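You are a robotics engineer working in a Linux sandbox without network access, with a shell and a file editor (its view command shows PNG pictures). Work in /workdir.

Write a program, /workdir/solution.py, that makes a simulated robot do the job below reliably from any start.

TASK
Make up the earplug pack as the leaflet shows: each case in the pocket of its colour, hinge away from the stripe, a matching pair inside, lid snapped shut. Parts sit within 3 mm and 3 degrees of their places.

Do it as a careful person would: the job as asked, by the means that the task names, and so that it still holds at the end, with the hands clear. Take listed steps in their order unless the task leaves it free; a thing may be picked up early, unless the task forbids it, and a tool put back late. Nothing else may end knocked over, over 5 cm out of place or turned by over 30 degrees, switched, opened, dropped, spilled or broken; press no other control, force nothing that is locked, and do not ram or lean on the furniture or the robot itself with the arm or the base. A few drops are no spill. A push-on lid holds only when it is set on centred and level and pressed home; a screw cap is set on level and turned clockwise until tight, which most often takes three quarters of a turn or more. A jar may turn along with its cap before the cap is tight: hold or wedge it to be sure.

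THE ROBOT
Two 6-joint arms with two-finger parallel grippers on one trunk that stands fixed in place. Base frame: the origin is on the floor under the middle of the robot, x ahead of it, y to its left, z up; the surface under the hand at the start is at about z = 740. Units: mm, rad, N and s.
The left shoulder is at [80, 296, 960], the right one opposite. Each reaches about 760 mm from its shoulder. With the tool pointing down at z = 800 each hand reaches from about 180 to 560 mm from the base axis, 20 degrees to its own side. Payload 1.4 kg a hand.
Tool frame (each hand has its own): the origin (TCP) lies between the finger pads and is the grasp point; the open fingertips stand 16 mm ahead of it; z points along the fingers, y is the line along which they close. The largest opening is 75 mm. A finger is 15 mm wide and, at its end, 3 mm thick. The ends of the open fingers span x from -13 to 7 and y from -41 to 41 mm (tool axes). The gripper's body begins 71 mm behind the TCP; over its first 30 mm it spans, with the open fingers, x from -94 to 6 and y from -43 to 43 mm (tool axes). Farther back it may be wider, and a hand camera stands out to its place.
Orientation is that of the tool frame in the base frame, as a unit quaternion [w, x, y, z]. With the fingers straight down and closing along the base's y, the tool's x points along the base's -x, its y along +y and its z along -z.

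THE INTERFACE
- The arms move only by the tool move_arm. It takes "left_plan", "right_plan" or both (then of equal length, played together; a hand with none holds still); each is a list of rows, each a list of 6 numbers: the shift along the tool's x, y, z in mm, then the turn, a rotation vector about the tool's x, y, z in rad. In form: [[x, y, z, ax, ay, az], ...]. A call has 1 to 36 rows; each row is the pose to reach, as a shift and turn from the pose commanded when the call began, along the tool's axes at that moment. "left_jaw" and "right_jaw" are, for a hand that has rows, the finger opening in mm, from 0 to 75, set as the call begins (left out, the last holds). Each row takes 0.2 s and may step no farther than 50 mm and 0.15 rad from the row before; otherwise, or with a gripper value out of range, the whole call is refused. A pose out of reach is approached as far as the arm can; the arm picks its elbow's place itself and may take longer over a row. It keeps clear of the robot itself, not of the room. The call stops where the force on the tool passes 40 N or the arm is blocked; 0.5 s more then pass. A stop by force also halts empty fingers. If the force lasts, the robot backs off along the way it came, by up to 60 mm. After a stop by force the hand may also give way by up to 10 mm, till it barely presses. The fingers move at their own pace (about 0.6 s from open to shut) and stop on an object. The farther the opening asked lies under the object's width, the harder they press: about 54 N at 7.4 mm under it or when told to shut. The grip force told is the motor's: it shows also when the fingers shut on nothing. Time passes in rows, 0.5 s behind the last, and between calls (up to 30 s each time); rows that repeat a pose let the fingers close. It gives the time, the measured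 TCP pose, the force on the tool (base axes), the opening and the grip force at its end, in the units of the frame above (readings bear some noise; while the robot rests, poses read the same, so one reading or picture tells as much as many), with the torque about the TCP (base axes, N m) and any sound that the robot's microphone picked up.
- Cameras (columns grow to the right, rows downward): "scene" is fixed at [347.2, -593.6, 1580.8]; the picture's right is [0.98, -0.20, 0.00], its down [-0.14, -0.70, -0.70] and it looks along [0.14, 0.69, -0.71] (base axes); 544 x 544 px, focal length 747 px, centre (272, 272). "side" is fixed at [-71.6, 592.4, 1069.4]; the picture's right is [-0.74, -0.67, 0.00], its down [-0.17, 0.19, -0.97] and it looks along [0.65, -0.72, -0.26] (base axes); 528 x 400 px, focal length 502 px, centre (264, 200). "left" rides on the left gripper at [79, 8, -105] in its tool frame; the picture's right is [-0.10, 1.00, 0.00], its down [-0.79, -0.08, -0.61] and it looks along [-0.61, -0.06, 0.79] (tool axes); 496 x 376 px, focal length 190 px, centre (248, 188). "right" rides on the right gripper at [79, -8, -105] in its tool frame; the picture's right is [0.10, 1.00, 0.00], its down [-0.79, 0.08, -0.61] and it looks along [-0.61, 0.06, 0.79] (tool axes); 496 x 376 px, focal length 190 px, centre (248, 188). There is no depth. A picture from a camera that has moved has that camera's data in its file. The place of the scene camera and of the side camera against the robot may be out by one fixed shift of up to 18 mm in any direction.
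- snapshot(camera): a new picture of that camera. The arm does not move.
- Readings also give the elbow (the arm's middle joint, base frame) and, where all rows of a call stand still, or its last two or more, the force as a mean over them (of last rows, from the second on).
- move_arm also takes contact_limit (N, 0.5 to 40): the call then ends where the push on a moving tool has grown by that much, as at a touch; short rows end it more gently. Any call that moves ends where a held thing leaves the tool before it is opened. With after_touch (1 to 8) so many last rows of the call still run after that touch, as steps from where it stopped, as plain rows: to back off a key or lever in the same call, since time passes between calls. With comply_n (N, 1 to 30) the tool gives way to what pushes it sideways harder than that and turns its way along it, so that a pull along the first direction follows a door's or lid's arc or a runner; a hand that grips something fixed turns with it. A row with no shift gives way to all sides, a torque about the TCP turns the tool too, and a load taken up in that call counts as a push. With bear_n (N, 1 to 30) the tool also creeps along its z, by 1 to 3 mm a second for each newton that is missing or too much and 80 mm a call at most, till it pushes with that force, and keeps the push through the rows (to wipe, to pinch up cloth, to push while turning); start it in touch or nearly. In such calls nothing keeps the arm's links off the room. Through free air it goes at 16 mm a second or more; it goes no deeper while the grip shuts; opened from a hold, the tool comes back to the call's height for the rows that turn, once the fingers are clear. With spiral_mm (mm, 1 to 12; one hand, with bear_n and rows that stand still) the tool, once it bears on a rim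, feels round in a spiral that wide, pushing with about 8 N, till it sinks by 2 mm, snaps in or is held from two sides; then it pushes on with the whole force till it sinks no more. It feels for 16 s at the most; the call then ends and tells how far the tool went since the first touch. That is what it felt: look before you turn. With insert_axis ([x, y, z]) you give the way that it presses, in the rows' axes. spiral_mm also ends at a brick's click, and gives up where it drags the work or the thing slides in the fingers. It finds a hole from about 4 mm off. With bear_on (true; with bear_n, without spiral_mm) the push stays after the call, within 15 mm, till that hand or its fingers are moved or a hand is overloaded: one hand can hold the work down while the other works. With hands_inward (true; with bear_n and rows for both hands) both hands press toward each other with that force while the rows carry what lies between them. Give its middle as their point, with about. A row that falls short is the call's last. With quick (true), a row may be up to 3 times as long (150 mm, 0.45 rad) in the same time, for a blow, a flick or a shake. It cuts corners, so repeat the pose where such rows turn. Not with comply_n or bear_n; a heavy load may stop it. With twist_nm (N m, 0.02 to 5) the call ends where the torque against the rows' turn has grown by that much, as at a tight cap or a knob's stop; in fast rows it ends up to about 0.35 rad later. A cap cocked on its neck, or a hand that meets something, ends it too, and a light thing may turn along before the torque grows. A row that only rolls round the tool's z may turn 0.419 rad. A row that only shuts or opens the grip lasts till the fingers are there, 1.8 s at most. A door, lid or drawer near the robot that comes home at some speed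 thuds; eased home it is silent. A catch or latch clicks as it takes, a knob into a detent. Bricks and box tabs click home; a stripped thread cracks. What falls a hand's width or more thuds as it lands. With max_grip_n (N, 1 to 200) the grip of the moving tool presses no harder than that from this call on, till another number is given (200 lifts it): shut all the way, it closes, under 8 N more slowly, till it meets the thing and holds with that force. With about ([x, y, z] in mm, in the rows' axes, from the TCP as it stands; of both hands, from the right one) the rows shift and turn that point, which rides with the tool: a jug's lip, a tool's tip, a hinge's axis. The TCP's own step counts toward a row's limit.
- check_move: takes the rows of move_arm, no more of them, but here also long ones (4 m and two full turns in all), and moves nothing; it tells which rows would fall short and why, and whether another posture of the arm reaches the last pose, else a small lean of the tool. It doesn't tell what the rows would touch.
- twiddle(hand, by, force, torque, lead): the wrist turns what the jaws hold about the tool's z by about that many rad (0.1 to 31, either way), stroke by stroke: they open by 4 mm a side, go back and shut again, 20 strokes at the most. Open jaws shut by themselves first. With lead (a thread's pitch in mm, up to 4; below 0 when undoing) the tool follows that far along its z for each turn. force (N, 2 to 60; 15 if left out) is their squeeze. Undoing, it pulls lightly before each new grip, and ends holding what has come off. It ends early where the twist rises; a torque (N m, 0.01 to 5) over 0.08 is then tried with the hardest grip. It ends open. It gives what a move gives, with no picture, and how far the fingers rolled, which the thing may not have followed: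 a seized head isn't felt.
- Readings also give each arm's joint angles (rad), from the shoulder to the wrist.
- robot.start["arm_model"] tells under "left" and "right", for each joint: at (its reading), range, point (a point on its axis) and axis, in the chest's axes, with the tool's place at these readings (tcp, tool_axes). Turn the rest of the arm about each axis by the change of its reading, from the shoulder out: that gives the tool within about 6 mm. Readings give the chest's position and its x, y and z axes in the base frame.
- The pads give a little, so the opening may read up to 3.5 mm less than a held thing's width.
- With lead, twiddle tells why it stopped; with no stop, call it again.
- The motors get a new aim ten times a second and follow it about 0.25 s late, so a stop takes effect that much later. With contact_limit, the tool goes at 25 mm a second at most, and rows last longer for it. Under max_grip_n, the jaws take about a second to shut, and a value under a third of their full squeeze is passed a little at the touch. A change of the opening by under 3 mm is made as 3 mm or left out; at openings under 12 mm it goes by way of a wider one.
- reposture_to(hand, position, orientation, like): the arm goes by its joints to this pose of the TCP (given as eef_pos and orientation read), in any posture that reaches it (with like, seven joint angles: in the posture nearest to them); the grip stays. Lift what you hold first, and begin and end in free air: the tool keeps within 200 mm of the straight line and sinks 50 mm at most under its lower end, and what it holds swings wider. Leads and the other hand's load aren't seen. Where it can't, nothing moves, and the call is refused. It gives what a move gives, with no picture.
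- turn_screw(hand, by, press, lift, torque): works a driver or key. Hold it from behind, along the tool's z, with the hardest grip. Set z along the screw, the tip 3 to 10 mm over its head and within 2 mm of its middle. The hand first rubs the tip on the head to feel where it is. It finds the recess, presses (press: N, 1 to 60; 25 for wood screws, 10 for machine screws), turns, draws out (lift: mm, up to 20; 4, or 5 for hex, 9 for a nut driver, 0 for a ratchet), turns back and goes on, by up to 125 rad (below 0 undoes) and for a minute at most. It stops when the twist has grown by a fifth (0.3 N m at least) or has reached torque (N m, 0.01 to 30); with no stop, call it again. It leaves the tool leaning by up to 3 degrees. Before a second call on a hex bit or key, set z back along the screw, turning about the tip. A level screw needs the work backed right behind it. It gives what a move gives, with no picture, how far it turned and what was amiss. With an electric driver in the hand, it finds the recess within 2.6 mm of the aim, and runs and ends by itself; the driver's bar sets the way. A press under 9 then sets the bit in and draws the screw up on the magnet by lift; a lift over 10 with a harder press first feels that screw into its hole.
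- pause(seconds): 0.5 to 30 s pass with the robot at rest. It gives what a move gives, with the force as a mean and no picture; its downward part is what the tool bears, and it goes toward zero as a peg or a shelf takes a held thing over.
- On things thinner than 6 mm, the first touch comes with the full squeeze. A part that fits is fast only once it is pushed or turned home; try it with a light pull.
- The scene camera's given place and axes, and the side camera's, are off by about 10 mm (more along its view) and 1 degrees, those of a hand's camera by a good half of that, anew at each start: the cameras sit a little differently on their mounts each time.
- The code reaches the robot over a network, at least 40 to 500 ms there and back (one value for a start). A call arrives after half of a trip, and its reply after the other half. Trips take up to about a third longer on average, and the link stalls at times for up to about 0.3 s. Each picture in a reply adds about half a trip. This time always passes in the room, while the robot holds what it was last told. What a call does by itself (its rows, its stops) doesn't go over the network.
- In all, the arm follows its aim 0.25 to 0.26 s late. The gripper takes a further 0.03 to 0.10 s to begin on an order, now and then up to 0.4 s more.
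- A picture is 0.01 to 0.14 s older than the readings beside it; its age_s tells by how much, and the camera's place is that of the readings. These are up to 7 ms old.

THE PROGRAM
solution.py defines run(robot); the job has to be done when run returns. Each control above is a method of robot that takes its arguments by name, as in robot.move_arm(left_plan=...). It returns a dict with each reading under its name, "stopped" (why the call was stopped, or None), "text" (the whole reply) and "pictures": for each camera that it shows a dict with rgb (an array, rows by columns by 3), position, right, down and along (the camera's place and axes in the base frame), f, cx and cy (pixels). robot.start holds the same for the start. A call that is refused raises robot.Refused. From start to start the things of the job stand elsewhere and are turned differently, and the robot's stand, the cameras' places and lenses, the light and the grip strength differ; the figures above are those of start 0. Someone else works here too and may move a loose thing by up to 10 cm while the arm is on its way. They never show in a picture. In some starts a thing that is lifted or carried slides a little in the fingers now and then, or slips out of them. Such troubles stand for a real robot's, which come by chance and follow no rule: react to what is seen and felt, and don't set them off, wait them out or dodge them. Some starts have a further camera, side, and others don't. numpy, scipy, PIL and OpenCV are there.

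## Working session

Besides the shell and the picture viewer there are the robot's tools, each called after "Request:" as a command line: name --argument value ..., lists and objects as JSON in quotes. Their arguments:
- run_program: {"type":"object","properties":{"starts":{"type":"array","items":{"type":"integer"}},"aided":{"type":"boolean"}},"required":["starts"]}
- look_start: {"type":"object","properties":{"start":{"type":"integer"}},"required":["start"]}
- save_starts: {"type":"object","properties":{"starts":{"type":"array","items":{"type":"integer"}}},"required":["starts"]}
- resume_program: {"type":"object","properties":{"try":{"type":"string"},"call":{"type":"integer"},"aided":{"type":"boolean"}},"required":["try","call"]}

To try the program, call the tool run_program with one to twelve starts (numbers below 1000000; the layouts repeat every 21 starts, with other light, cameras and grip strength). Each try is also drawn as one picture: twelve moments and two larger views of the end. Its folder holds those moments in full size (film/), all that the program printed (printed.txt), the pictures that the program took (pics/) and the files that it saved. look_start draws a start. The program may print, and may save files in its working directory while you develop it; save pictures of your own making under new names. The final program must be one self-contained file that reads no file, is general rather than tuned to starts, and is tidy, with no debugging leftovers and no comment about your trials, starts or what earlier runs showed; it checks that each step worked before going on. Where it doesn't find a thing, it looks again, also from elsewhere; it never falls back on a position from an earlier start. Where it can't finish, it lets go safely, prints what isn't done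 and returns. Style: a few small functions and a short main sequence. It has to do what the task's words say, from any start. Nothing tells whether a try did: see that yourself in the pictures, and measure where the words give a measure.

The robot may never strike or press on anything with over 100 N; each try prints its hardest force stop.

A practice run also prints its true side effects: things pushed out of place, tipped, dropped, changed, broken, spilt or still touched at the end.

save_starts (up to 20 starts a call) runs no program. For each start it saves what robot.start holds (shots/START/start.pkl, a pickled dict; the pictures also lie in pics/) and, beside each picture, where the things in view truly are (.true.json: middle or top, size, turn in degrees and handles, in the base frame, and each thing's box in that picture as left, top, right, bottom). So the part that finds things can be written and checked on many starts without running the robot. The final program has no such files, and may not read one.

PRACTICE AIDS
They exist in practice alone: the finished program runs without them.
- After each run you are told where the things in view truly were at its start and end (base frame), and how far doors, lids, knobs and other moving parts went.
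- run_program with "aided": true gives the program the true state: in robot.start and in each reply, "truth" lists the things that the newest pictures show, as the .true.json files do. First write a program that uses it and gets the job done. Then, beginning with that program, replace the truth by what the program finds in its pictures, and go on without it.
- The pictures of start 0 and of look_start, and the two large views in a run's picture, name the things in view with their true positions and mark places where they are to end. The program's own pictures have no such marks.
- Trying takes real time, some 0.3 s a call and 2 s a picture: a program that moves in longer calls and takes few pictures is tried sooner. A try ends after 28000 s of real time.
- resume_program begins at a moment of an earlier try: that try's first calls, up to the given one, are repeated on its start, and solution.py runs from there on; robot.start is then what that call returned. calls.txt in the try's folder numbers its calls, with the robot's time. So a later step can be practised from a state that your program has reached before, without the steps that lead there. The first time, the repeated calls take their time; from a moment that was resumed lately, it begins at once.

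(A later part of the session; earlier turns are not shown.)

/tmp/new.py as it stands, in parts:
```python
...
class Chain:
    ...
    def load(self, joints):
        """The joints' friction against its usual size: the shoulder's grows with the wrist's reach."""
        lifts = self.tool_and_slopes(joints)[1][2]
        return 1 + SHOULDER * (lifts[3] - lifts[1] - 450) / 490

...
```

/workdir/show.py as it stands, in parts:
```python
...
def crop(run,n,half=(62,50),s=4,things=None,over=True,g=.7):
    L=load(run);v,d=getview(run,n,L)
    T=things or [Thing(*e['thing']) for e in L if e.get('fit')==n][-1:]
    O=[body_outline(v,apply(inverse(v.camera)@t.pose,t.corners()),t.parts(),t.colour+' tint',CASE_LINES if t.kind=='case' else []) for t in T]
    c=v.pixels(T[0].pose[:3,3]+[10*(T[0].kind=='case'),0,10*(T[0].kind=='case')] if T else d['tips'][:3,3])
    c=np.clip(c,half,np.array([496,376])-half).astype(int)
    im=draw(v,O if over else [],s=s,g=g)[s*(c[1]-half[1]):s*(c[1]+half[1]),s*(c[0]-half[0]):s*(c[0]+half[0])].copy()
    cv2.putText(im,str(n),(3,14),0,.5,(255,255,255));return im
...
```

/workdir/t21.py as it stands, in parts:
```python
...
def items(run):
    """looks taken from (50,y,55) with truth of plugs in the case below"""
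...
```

```bash
cd /workdir && head -c 900 runs/061_start2034/calls.txt; echo; wc -l runs/061_start2034/calls.txt runs/061_start2025/calls.txt; grep -c . runs/061_start2034/calls.txt; grep -n -i "left the\|stopp\|thud\|slip" runs/061_start20*/calls.txt | head; cat pic.py; python - <<'E'
import numpy as np
D={2025:"544 112 543 103 -90 542 118 -89;545 58 544 64 -89 544 52 -91;544 3 544 8 -89 543 -3 -89;546 -51 545 -46 -91 545 -58 89",
2026:"544 62 544 54 -89 542 67 -89;544 6 544 12 -91 544 0 -89;545 -48 545 -42 -92 544 -55 -88;545 -102 544 -108 -91 546 -96 -91",
2027:"544 113 543 107 -91 544 119 -91;545 57 544 63 -91 543 52 -91;543 3 544 8 -90 543 -4 -87;545 -51 543 -58 -88 545 -45 -88",
2028:"544 113 543 103 -90 543 119 -90;544 58 544 62 -92 545 51 -93;543 3 543 10 -94 541 -2 -89;545 -52 544 -58 -90 544 -46 -90",
2029:"545 112 544 106 -87 546 118 -89;545 58 544 62 -90 545 51 -90;543 2 545 8 -90 543 -4 -87;544 -51 544 -58 -87 545 -45 -89",
2030:"545 113 544 107 -91 544 118 -91;544 59 545 65 -95 543 52 -91;544 4 545 10 -90 543 -2 -90;544 -51 544 -56 -91 543 -45 -90",
2031:"545 161 545 155 -91 546 167 -91;545 106 543 112 -91 545 99 -89;545 51 545 57 -89 543 42 -90;543 -3 542 -12 -90 544 3 -91",
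2032:"545 113 545 106 -91 545 117 -94;545 57 545 62 -91 545 51 -91;543 3 545 8 -91 543 -4 -91;545 -51 545 -59 -91 546 -46 -92",
2033:"544 114 544 108 -91 544 119 -91;545 58 545 63 -91 544 51 -92;543 3 544 7 -90 544 -4 -90;543 -51 543 -59 -92 543 -47 -91",
2034:"545 162 546 167 -91 544 155 -15;544 107 543 111 -91 544 100 -91;544 52 544 58 -92 543 46 -90;543 -2 542 -9 -91 543 3 -91",
2035:"544 112 543 106 -90 544 118 -90;544 58 544 62 -91 545 51 -92;545 3 546 8 -92 543 -3 -92;544 -51 543 -59 -91 545 -47 -91",
2036:"545 113 545 107 -92 547 118 -92;545 58 545 63 -92 545 51 -92;544 4 543 10 -90 543 -1 -90;545 -51 544 -58 -90 545 -46 -91"}
Y={2026:-20,2031:80,2034:80};A=[]
for s,t in D.items():
    R=np.array([[float(v) for v in c.split()] for c in t.split(';')]);e=[];a=[]
    ce=np.hypot(R[:,0]-545,R[:,1]-Y.get(s,30)-[82.5,27.5,-27.5,-82.5])
    for r in R:
        for p in (r[2:5],r[5:8]):
            e.append(np.hypot(p[0]-r[0],abs(p[1]-r[1])-6.75));a.append(p[2]+90);A.append((p[0]-r[0],p[1]-r[1],p[2]+90))
    print(s,'case %.1f'%ce.max(),'plug %.2f mm'%max(e),'turn',sorted(np.abs(a))[-2:])
A=np.array(A);A=A[np.abs(A[:,2])<10]
for m in (A[:,1]>0,A[:,1]<0): print(A[m].mean(0).round(2),A[m].std(0).round(2))
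E
```

```text
1 3.6 s move_arm
2 7.1 s move_arm
3 7.3 s snapshot
4 8.8 s move_arm
5 9.0 s snapshot
6 9.4 s snapshot
7 12.3 s move_arm
8 12.5 s snapshot
9 17.3 s move_arm
10 21.3 s move_arm
11 21.5 s snapshot
12 23.0 s move_arm
13 23.2 s snapshot
14 23.6 s snapshot
15 26.3 s move_arm
16 26.5 s snapshot
17 33.0 s move_arm
18 37.2 s move_arm
19 37.4 s snapshot
20 40.4 s move_arm
21 40.6 s snapshot
22 42.8 s move_arm
23 45.1 s move_arm
24 47.6 s move_arm
25 47.8 s snapshot
26 50.2 s move_arm
27 50.4 s snapshot
28 52.5 s move_arm
29 52.7 s snapshot
30 54.9 s move_arm
31 55.1 s snapshot
32 57.6 s move_arm
33 57.8 s snapshot
34 60.7 s move_arm
35 62.1 s move_arm
36 64.2 s move_arm
37 66.4 s move_arm
38 69.3 s move_arm
39 69.5 s snapshot
40 72.3 s move_arm
41 72.6 s snapshot
42 77.2 s move_arm
43 81.8 s move_arm
44 82.0 s snapshot
45 84.7 s move_arm
46 85.0 s snapshot
47 87.1 s move_arm
48 89.4 s move_arm
49 
  790 runs/061_start2034/calls.txt
  559 runs/061_start2025/calls.txt
 1349 total
790
from dev import *
def rawpic(run,n):
    k=[int(l.split()[0]) for l in open(f'runs/{run}/calls.txt') if 'snapshot' in l];fs=sorted((f for f in glob.glob(f'runs/{run}/pics/*.png') if '/000_' not in f),key=lambda f:int(f.split('/')[-1].split('_')[0]));return fs[k.index(n)]
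if __name__=='__main__':
    ims=[gam(cv2.imread(rawpic(a.split(':')[0],int(a.split(':')[1]))),.7) for a in sys.argv[1:]]
    cv2.imwrite('v/a.png',grid(ims,2))
2025 case 1.8 plug 2.46 mm turn [np.float64(1.0), np.float64(179.0)]
2026 case 1.8 plug 2.66 mm turn [np.float64(2.0), np.float64(2.0)]
2027 case 2.1 plug 2.66 mm turn [np.float64(2.0), np.float64(3.0)]
2028 case 2.1 plug 3.40 mm turn [np.float64(3.0), np.float64(4.0)]
2029 case 2.1 plug 2.93 mm turn [np.float64(3.0), np.float64(3.0)]
2030 case 1.8 plug 2.02 mm turn [np.float64(1.0), np.float64(5.0)]
2031 case 2.1 plug 3.01 mm turn [np.float64(1.0), np.float64(1.0)]
2032 case 2.1 plug 2.75 mm turn [np.float64(2.0), np.float64(4.0)]
2033 case 2.5 plug 2.93 mm turn [np.float64(2.0), np.float64(2.0)]
2034 case 2.1 plug 2.93 mm turn [np.float64(2.0), np.float64(75.0)]
2035 case 1.8 plug 2.93 mm turn [np.float64(2.0), np.float64(2.0)]
2036 case 1.8 plug 2.66 mm turn [np.float64(2.0), np.float64(2.0)]
[ 0.06  5.35 -0.79] [0.99 0.78 1.34]
[-0.59 -6.74 -0.22] [0.77 1.09 1.44]
```

View /workdir/runs/061_start2034/film.png

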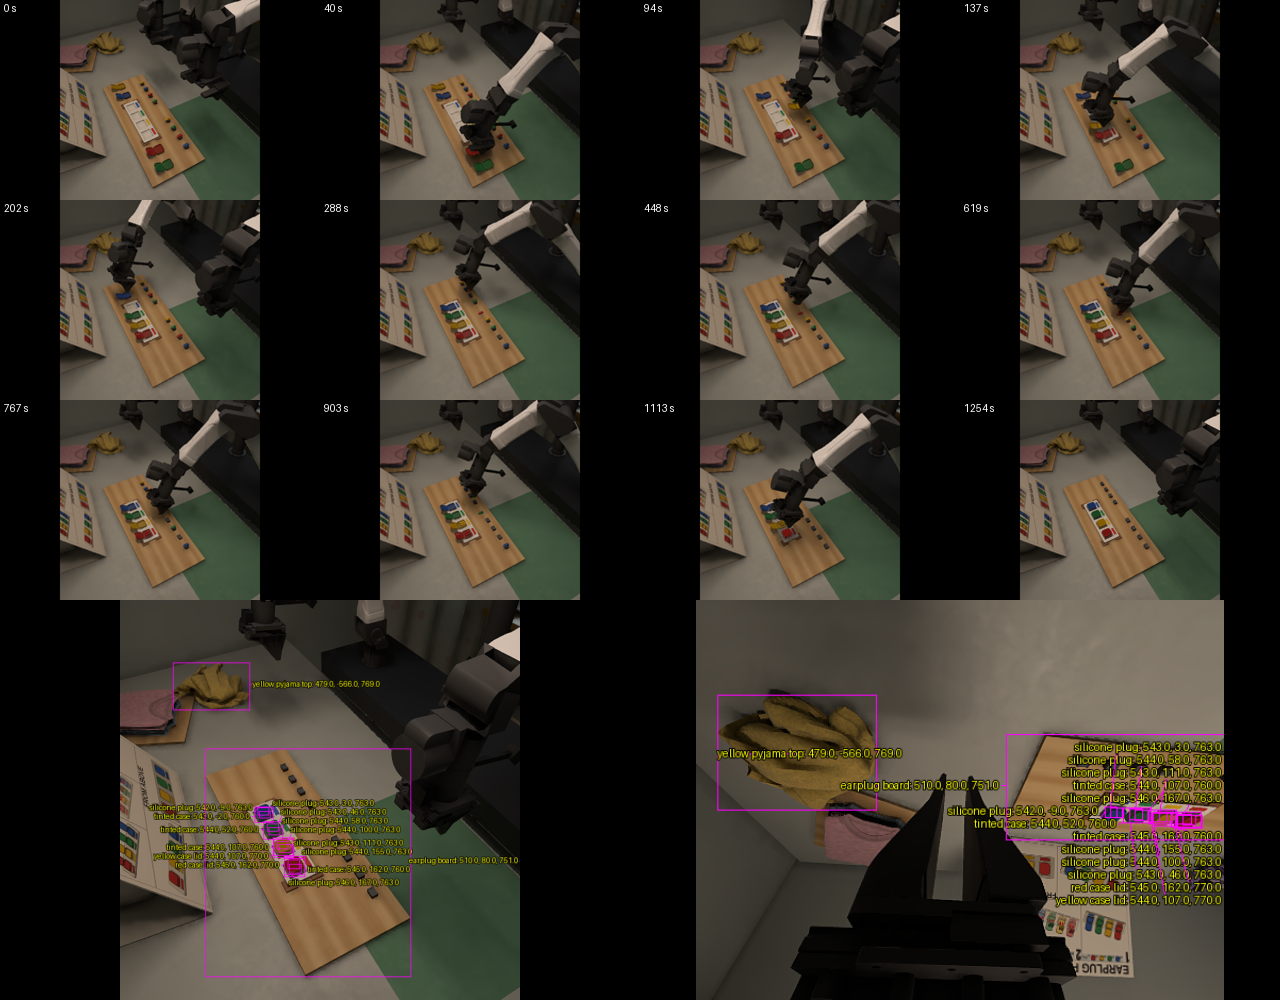

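```bash
cd /workdir && cat > t87.py <<'E'
import json,glob,sys,cv2,numpy as np
def tiles(run,target,n=4):
    out=[]
    fs=sorted((f for f in glob.glob(f'runs/{run}/pics/*.json') if '/000_' not in f),key=lambda f:int(f.split('/')[-1].split('_')[0]))
    for i,f in enumerate(fs):
        d=json.load(open(f));d=d.get('camera',d)
        p=np.subtract(target,d['position']);z=p@d['along']
        if z<=0: continue
        u=d['cx']+d['f']*(p@d['right'])/z;v=d['cy']+d['f']*(p@d['down'])/z
        steep=-p[2]/np.linalg.norm(p)
        if i>0.4*len(fs) and np.linalg.norm(p)<215 and 60<u<436 and 50<v<326: out.append((f,u,v,np.linalg.norm(p),steep))
    return out
if __name__=='__main__':
    print(open(glob.glob('runs/061_start2025/pics/004*.json')[0]).read()[:400] if glob.glob('runs/061_start2025/pics/004*.json') else '')
    for run,t in (('061_start2025',(545,-52,763)),('061_start2034',(545,162,763))):
        print(run,' '.join(f"{f.split('/')[-1][:-5]}({u:.0f},{v:.0f},d{d:.0f},s{s:.2f})" for f,u,v,d,s in tiles(run,t)))
E
python t87.py | cut -c1-3000
```

```text
{"position": [372.6, 137.9, 992.2], "right": [0.1013, 0.9946, 0.0234], "down": [0.6424, -0.0833, 0.7617], "along": [0.7596, -0.0622, -0.6475], "f": 189.9, "cx": 248.0, "cy": 188.0, "age_s": 0.04}
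061_start2025 272_left(117,150,d199,s0.54) 274_left(108,169,d191,s0.46) 277_left(107,180,d190,s0.44) 279_left(106,184,d189,s0.43) 280_left(106,183,d189,s0.43) 282_left(110,165,d191,s0.47) 284_left(111,166,d191,s0.47) 286_left(106,183,d188,s0.43) 287_left(106,183,d188,s0.43) 289_left(109,173,d192,s0.46) 291_left(109,168,d191,s0.47) 293_left(106,180,d190,s0.44) 299_left(101,122,d196,s0.61) 367_right(172,130,d174,s0.63) 369_right(169,149,d162,s0.56) 371_right(170,148,d161,s0.56) 374_right(171,158,d158,s0.52) 376_right(171,160,d158,s0.52) 381_right(175,109,d165,s0.69) 423_right(248,107,d156,s0.74) 496_right(242,133,d163,s0.67) 498_right(242,150,d151,s0.60) 500_right(243,149,d151,s0.61) 502_right(245,160,d148,s0.57) 504_right(245,160,d148,s0.57) 506_right(245,162,d148,s0.57) 507_right(245,162,d148,s0.57) 509_right(243,157,d149,s0.58) 511_right(242,153,d150,s0.60) 514_right(245,165,d147,s0.56) 515_right(245,165,d147,s0.56) 517_right(243,150,d151,s0.60) 519_right(245,162,d148,s0.57) 521_right(245,163,d148,s0.56) 526_right(247,105,d158,s0.74) 558_left(174,151,d199,s0.59) 563_right(87,51,d96,s0.53) 565_right(85,72,d92,s0.47) 567_right(87,80,d91,s0.45) 573_right(134,132,d211,s0.56) 575_right(237,148,d188,s0.70) 581_right(253,54,d89,s0.76) 583_right(252,81,d81,s0.69) 589_right(198,144,d193,s0.69) 591_right(291,162,d198,s0.74) 600_left(175,155,d200,s0.58) 605_left(230,145,d184,s0.55) 607_left(195,151,d192,s0.61) 610_right(289,159,d196,s0.74)
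061_start2034 430_left(241,121,d162,s0.82) 457_left(239,130,d161,s0.81) 472_left(328,196,d210,s0.31) 474_left(327,197,d210,s0.31) 476_left(326,205,d210,s0.29) 486_left(376,201,d212,s0.31) 493_left(348,199,d213,s0.34) 495_left(346,195,d213,s0.35) 497_left(346,205,d213,s0.32) 505_left(334,207,d211,s0.33) 511_left(243,137,d158,s0.67) 513_left(243,158,d145,s0.59) 515_left(245,159,d149,s0.59) 518_left(244,156,d147,s0.60) 520_left(244,168,d145,s0.56) 522_left(244,168,d145,s0.56) 524_left(244,170,d145,s0.55) 529_left(240,119,d163,s0.83) 579_left(315,128,d160,s0.66) 581_left(316,148,d148,s0.58) 583_left(316,148,d148,s0.58) 585_left(317,156,d147,s0.56) 587_left(319,156,d147,s0.55) 589_left(318,157,d148,s0.55) 590_left(318,157,d148,s0.55) 592_left(319,144,d150,s0.59) 594_left(318,144,d150,s0.59) 596_left(318,155,d148,s0.56) 598_left(319,160,d147,s0.54) 604_left(310,98,d167,s0.83) 655_left(391,114,d180,s0.59) 657_left(399,132,d169,s0.52) 659_left(399,143,d167,s0.49) 661_left(399,143,d167,s0.49) 663_left(400,143,d168,s0.49) 664_left(400,143,d168,s0.49) 666_left(400,130,d173,s0.53) 668_left(401,124,d170,s0.53) 671_left(398,134,d169,s0.52) 673_left(400,147,d167,s0.48) 674_left(400,147,d167,s0.48) 676_left(399,132,d170,s0.53) 678_left(400,143,d167,s0.50) 683_left(385,89,d177,s0.67) 774_left(208,72,d95,s0.84) 776_left(207,85,d88,s0.81) 782_left(205,165,d201,s0.75) 784_left(292,154,d190,s0.79) 791_left(354,59,d86,s0.73) 797_left(257,158,d190,s0.80) 799_left(356,139,d203,s0.67) 813_left(315,150,d194,s0.78) 833_left(203,167,d201,s0.75) 835_left(295,152,d192,s0.80) 837_left(256,155,d188,s0.80) 840_left(355,139,d203,s0.67) 842_left(312,146,d194,s0.79) 846_left(374,135,d209,s0.65)
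```

```bash
cd /workdir && md5sum solution.py old/v12/solution.py && wc -l solution.py && ls runs | tail -30 && ls runs/061_start2025 && ls runs/061_start2025/pics | tail -20
```

```text
fa9fec8ade7ea6832c54ed858e7c44a8  solution.py
fa9fec8ade7ea6832c54ed858e7c44a8  old/v12/solution.py
1397 solution.py
059_start2019
059_start2020
059_start2021
059_start2022
059_start2023
059_start2024
060_start1154
060_start1155
060_start1156
060_start1157
060_start1158
060_start1159
060_start1160
060_start1161
060_start1162
060_start1163
060_start1164
060_start1165
061_start2025
061_start2026
061_start2027
061_start2028
061_start2029
061_start2030
061_start2031
061_start2032
061_start2033
061_start2034
061_start2035
061_start2036
calls.txt
film
film.png
pics
printed.txt
solution.py
589_right.json
589_right.png
591_right.json
591_right.png
594_left.json
594_left.png
596_left.json
596_left.png
598_left.json
598_left.png
600_left.json
600_left.png
602_left.json
602_left.png
605_left.json
605_left.png
607_left.json
607_left.png
610_right.json
610_right.png
```

```bash
cd /workdir && mkdir -p v && python3 -c "
from PIL import Image
a=Image.open('runs/061_start2025/pics/526_right.png').convert('RGB').crop((187,55,307,165)).resize((720,660),Image.BICUBIC)
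b=Image.open('runs/061_start2034/pics/529_left.png').convert('RGB').crop((180,64,300,174)).resize((720,660),Image.BICUBIC)
c=Image.new('RGB',(1440,660));c.paste(a,(0,0));c.paste(b,(720,0));c.save('v/odd_check.png')
"; cat runs/061_start2025/printed.txt | tail -40; cat runs/061_start2034/printed.txt | tail -40
```

```text
The red case is done.
The yellow case is done.
The green case is done.
The blue case is done.
The red case is done.
The yellow case is done.
The green case is done.
The blue case is done.
```

View /workdir/v/odd_check.png

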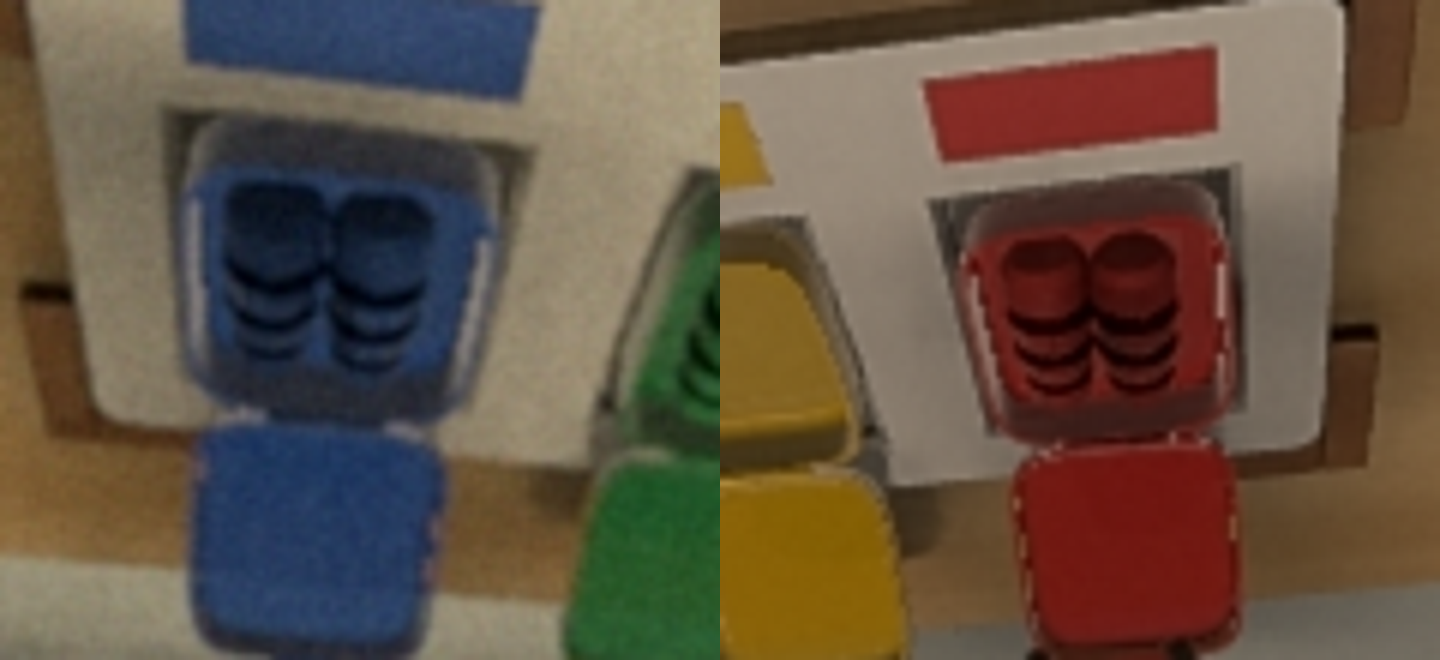

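```bash
cd /workdir && ls -la --time-style=full-iso runs | awk '{print $7, $9}' | grep -E "0(5[5-9]|6[01])_" | awk 'NR%6==0' ; ls; ls old; grep -n "^def \|^class " solution.py
```

```text
10:30:30.252340178 055_start1124
10:29:44.196342246 055_start1130
11:33:37.644170090 057_start1136
11:33:41.516169916 057_start1142
11:57:46.468105025 058_start1148
12:32:23.872011731 059_start2013
12:31:38.960013748 059_start2019
13:10:44.691908404 060_start1154
13:18:40.331887044 060_start1160
13:42:49.575821960 061_start2025
13:42:00.373574224 061_start2031
__pycache__
base0.py
base1.py
build.sh
c2.py
cams.pkl
dev.py
e1.py
e10.py
e11.py
e12.py
e13.py
e14.py
e15.py
e16.py
e17.py
e18.py
e19.py
e2.py
e20.py
e21.py
e22.py
e23.py
e24.py
e25.py
e26.py
e27.py
e28.py
e29.py
e3.py
e30.py
e4.py
e5.py
e6.py
e7.py
e8.py
e9.py
ed1.py
hooks.py
incase.pkl
kin.py
la.py
lead.py
lg.sh
lids.pkl
mont.py
off.py
old
old_p6.py
onlid.pkl
p1_geom.py
p2_shapes.py
p3_view.py
p4_find.py
p5_arm.py
p6_hand.py
p7_task.py
pic.py
pics
pl.py
runs
shots
show.py
sm.py
solution.py
start0
t1.py
t10.py
t11.py
t12.py
t13.py
t14.py
t15.py
t2.py
t20.py
t21.py
t22.py
t23.py
t24.py
t25.py
t26.py
t27.py
t28.py
t29.py
t3.py
t30.py
t31.py
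t32.py
t33.py
t34.py
t35.py
t36.py
t37.py
t38.py
t39.py
t4.py
t40.py
t41.py
t42.py
t43.py
t44.py
t45.py
t46.py
t47.py
t48.py
t49.py
t5.py
t50.py
t51.py
t52.py
t53.py
t54.py
t55.py
t56.py
t57.py
t58.py
t59.py
t6.py
t60.py
t61.py
t62.py
t63.py
t64.py
t65.py
t66.py
t67.py
t68.py
t69.py
t7.py
t70.py
t71.py
t72.py
t73.py
t74.py
t75.py
t76.py
t77.py
t78.py
t79.py
t8.py
t80.py
t81.py
t82.py
t83.py
t84.py
t85.py
t86.py
t87.py
t9.py
tt.py
v
v1.py
hooks.py
p1_geom.py
p2_shapes.py
p3_view.py
p4_find.py
p5_arm.py
p6_hand.py
p7_task.py
v10
v11
v12
v3
v4
v5
v6
v7
v8
v9
16:def turn(vector):
20:def turn_vector(matrix):
24:def pose(position=(0, 0, 0), axes=np.eye(3)):
30:def step_pose(step):
35:def flat_pose(x, y, z, yaw=0.0):
39:def inverse(frame):
43:def apply(frame, points):
47:def shifted(frame, shift):
51:def at_height(frame, z):
55:def yaw_of(frame):
60:def hand_axes(lean):
84:def oblong(half_x, half_y, z, pieces=(1, 1)):
90:def rounded_square(half, radius, z):
96:def fixture_shape():
134:def both_fingers(corners, opening):
140:class Thing:
165:class Scene:
187:def ramp(value, low, high):
191:class View:
244:def sample(image, pixels, how=cv2.INTER_LINEAR):
250:def edge_points(view, corners, edges, spacing=3.0):
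263:def find_edges(view, pixels, normals, inside, reach):
294:class Outline:
326:def fit(models, spread, reaches, search=0):
361:def hull_edges(view, corners, numbers):
366:def body_outline(view, corners, parts, material, lines=()):
388:def hide_hand(view, mount, opening):
394:def with_things_hidden(view, things):
400:def fit_mount(mount, shots):
414:def board_pattern(x, y):
424:def rough_board_pose(view):
443:def white_balance(view):
450:def tray_step(numbers):
454:def fit_camera(view, tray, root, doubt):
470:def silhouette(view, thing, margin):
477:def overlap(view, thing):
484:def aligned(view, thing):
498:def fit_thing(views, thing, spread):
512:def nearest_pocket(y):
516:def rest_height(kind, x, y):
529:def in_holder(thing):
535:def fit_lying(view, thing):
542:def guesses(view, thing, pixel):
553:def candidates(view, thing):
573:def sight(view, thing, scene):
594:def stripes_in(view):
604:def plugs_in(view, pocket):
629:class Trouble(Exception):
633:def difference(target, frame):
638:def moved_by(frame, change):
642:class Chain:
682:class Arm:
882:class Grip:
893:class Landing:
908:def grips(thing, anyhow=False):
920:def clearance(scene, thing, points):
929:def free_grips(scene, thing, places, room, anyhow=False):
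937:def weights_for(leeway, heading=0.0, swing=np.zeros(6), twist=1.5):
943:def rise(arm, height=TRAVEL):
948:def travel(arm, target, height=TRAVEL, **options):
954:def settle(arm, aim, weights):
964:def holds(arm, grip):
968:def pick(arm, thing, grip):
1000:def look_at_held(arm, thing, grip):
1013:def let_go(arm, thing, grip, place):
1020:def set_down(arm, thing, grip, place):
1031:def land(arm, thing, grip, aim, landing):
1053:def put(arm, thing, grip, goal):
1067:def rock_back(arm, case):
1076:def lid_path(case, lean):
1089:def shut_lid(arm, path):
1120:def park(arm):
1127:def overview(arm, y=130, **options):
1131:def take_turn(arms, arm):
1148:def nearest_first(arms, place):
1152:def go_over(arms, place, leans=(12, 20, 28, 35)):
1162:def survey(arms, arm):
1172:def search(arms, thing):
1184:def find_pocket(arms, colour):
1192:def resting_place(scene, thing, yaw=0.0):
1199:def carriers(arms, choices, start, end, elbow):
1206:def plan(arms, thing, goal):
1228:def plan_lid(arms, case):
1237:def carry(arm, thing, grip, goal, stop):
1252:def bring(arms, thing, goal):
1266:def inspect(arms, case):
1284:def count_plugs(arms, colour):
1298:def place_in_case(scene, colour):
1306:def lay_out(arms, plug, spot):
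1316:def pair_up(arms, pair):
1328:def seat_case(arms, colour):
1341:def fill_case(arms, colour):
1358:def shut_case(arms, colour):
1371:def confirm_case(arms, colour):
1376:def attempt(step, arms, subject, tries=6):
1386:def run(robot):
```

```bash
cd /workdir && sed -n 1,110p solution.py
```

```text
"""Makes up the earplug pack: cases into their pockets, a pair of plugs into each, lids shut."""
from contextlib import suppress
from copy import copy
from dataclasses import dataclass, replace
from itertools import product

import cv2
import numpy as np
from scipy.spatial.transform import Rotation

cv2.setNumThreads(1)

# ---------------------------------------------------------------- poses (4 x 4 matrices, mm)


def turn(vector):
    return Rotation.from_rotvec(vector).as_matrix()


def turn_vector(matrix):
    return Rotation.from_matrix(matrix[:3, :3]).as_rotvec()


def pose(position=(0, 0, 0), axes=np.eye(3)):
    result = np.eye(4)
    result[:3, :3], result[:3, 3] = axes, position
    return result


def step_pose(step):
    """The pose that a shift and a rotation vector lead to."""
    return pose(step[:3], turn(step[3:6]))


def flat_pose(x, y, z, yaw=0.0):
    return pose((x, y, z), turn([0, 0, yaw]))


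def inverse(frame):
    return pose(-frame[:3, :3].T @ frame[:3, 3], frame[:3, :3].T)


def apply(frame, points):
    return np.asarray(points, float) @ frame[:3, :3].T + frame[:3, 3]


def shifted(frame, shift):
    return pose(frame[:3, 3] + shift, frame[:3, :3])


def at_height(frame, z):
    return shifted(frame, [0, 0, z - frame[2, 3]])


def yaw_of(frame):
    """The heading of a frame, judged by its y axis."""
    return np.arctan2(-frame[0, 1], frame[1, 1])


def hand_axes(lean):
    """Fingers down and closing along y, leant outward by an angle."""
    return turn([0, -lean, 0]) @ np.diag([-1.0, 1, -1])


# ---------------------------------------------------------------- shapes
# The board's frame has its origin in the middle of the board's top, with x towards the leaflet.
# A case has its origin under its middle and its hinge at +x; a plug has its tip at +x.

COLOURS = ("red", "yellow", "green", "blue")
BOARD_HEIGHT, TABLE = 751.0, -11.0
BOARD_HALF = np.array([109.3, 278.9])
TRAY_X, TRAY_HALF, TRAY_TOP = 30.0, np.array([33.25, 114.2]), 7.8
POCKET_X, POCKET_YS, POCKET_FLOOR = 35.0, (82.5, 27.5, -27.5, -82.5), 3.5
STRIPE_X = 5.9
LEAFLET_FOOT, LEAFLET_SLOPE = 135.0, 0.65
STANDS = np.array([(-72.0, side * (60.0 + 48 * k)) for side in (1, -1) for k in range(4)])
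STAND_TOP, PLUG_ON_STAND, PLUG_RADIUS = 10.9, 14.5, 5.55
CASE_HALF, CASE_HEIGHT, CASE_FLOOR = 17.5, 10.3, 2.4
HINGE = np.array([17.9, 0, CASE_HEIGHT])
LID_OPEN = np.radians(146.8)
ON_LID = np.radians([22, 36])  # an open case can rock over, till its lid lies on the tray or on the board


def oblong(half_x, half_y, z, pieces=(1, 1)):
    """The corners of a level rectangle, clockwise from above, with its sides cut into pieces."""
    ends = np.array([(-half_x, -half_y, z), (-half_x, half_y, z), (half_x, half_y, z), (half_x, -half_y, z)])
    return np.vstack([np.linspace(ends[k - 1], ends[k], pieces[(k + 1) % 2], endpoint=False) for k in range(4)])


def rounded_square(half, radius, z):
    angles = np.radians([90 * quarter + 30 * k for quarter in range(4) for k in range(4)])
    centres = (half - radius) * np.repeat([(1, 1), (-1, 1), (-1, -1), (1, -1)], 4, axis=0)
    return np.column_stack([centres + radius * np.column_stack([np.cos(angles), np.sin(angles)]), np.full(16, z)])


def fixture_shape():
    """The board, tray, stripes and plug stands: corners, edges, what lies inside those, stands."""
    loops = [(oblong(*BOARD_HALF, 0, (14, 6)) - [0.4, 0, 0], "wood"),
             (oblong(*TRAY_HALF, TRAY_TOP, (6, 2)) + [TRAY_X, 0, 0], "white")]
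    loops += [(oblong(4.97, 16.95, TRAY_TOP + 0.1) + [STRIPE_X, y, 0], "paint") for y in POCKET_YS]
    corners, edges, inside = [], [], []
    for loop, material in loops:
        numbers = len(corners) + np.arange(len(loop))
        edges += zip(numbers, np.roll(numbers, -1))
        inside += [material] * len(loop)
        corners += list(loop)
    stands = len(corners) + np.arange(8 * len(STANDS)).reshape(-1, 8)
    for x, y in STANDS:
        corners += list(np.vstack([oblong(6.8, 9.3, z) for z in (0, STAND_TOP)]) + [x - 2.6, y, 0])
    return np.array(corners), np.array(edges), np.array(inside), stands
```

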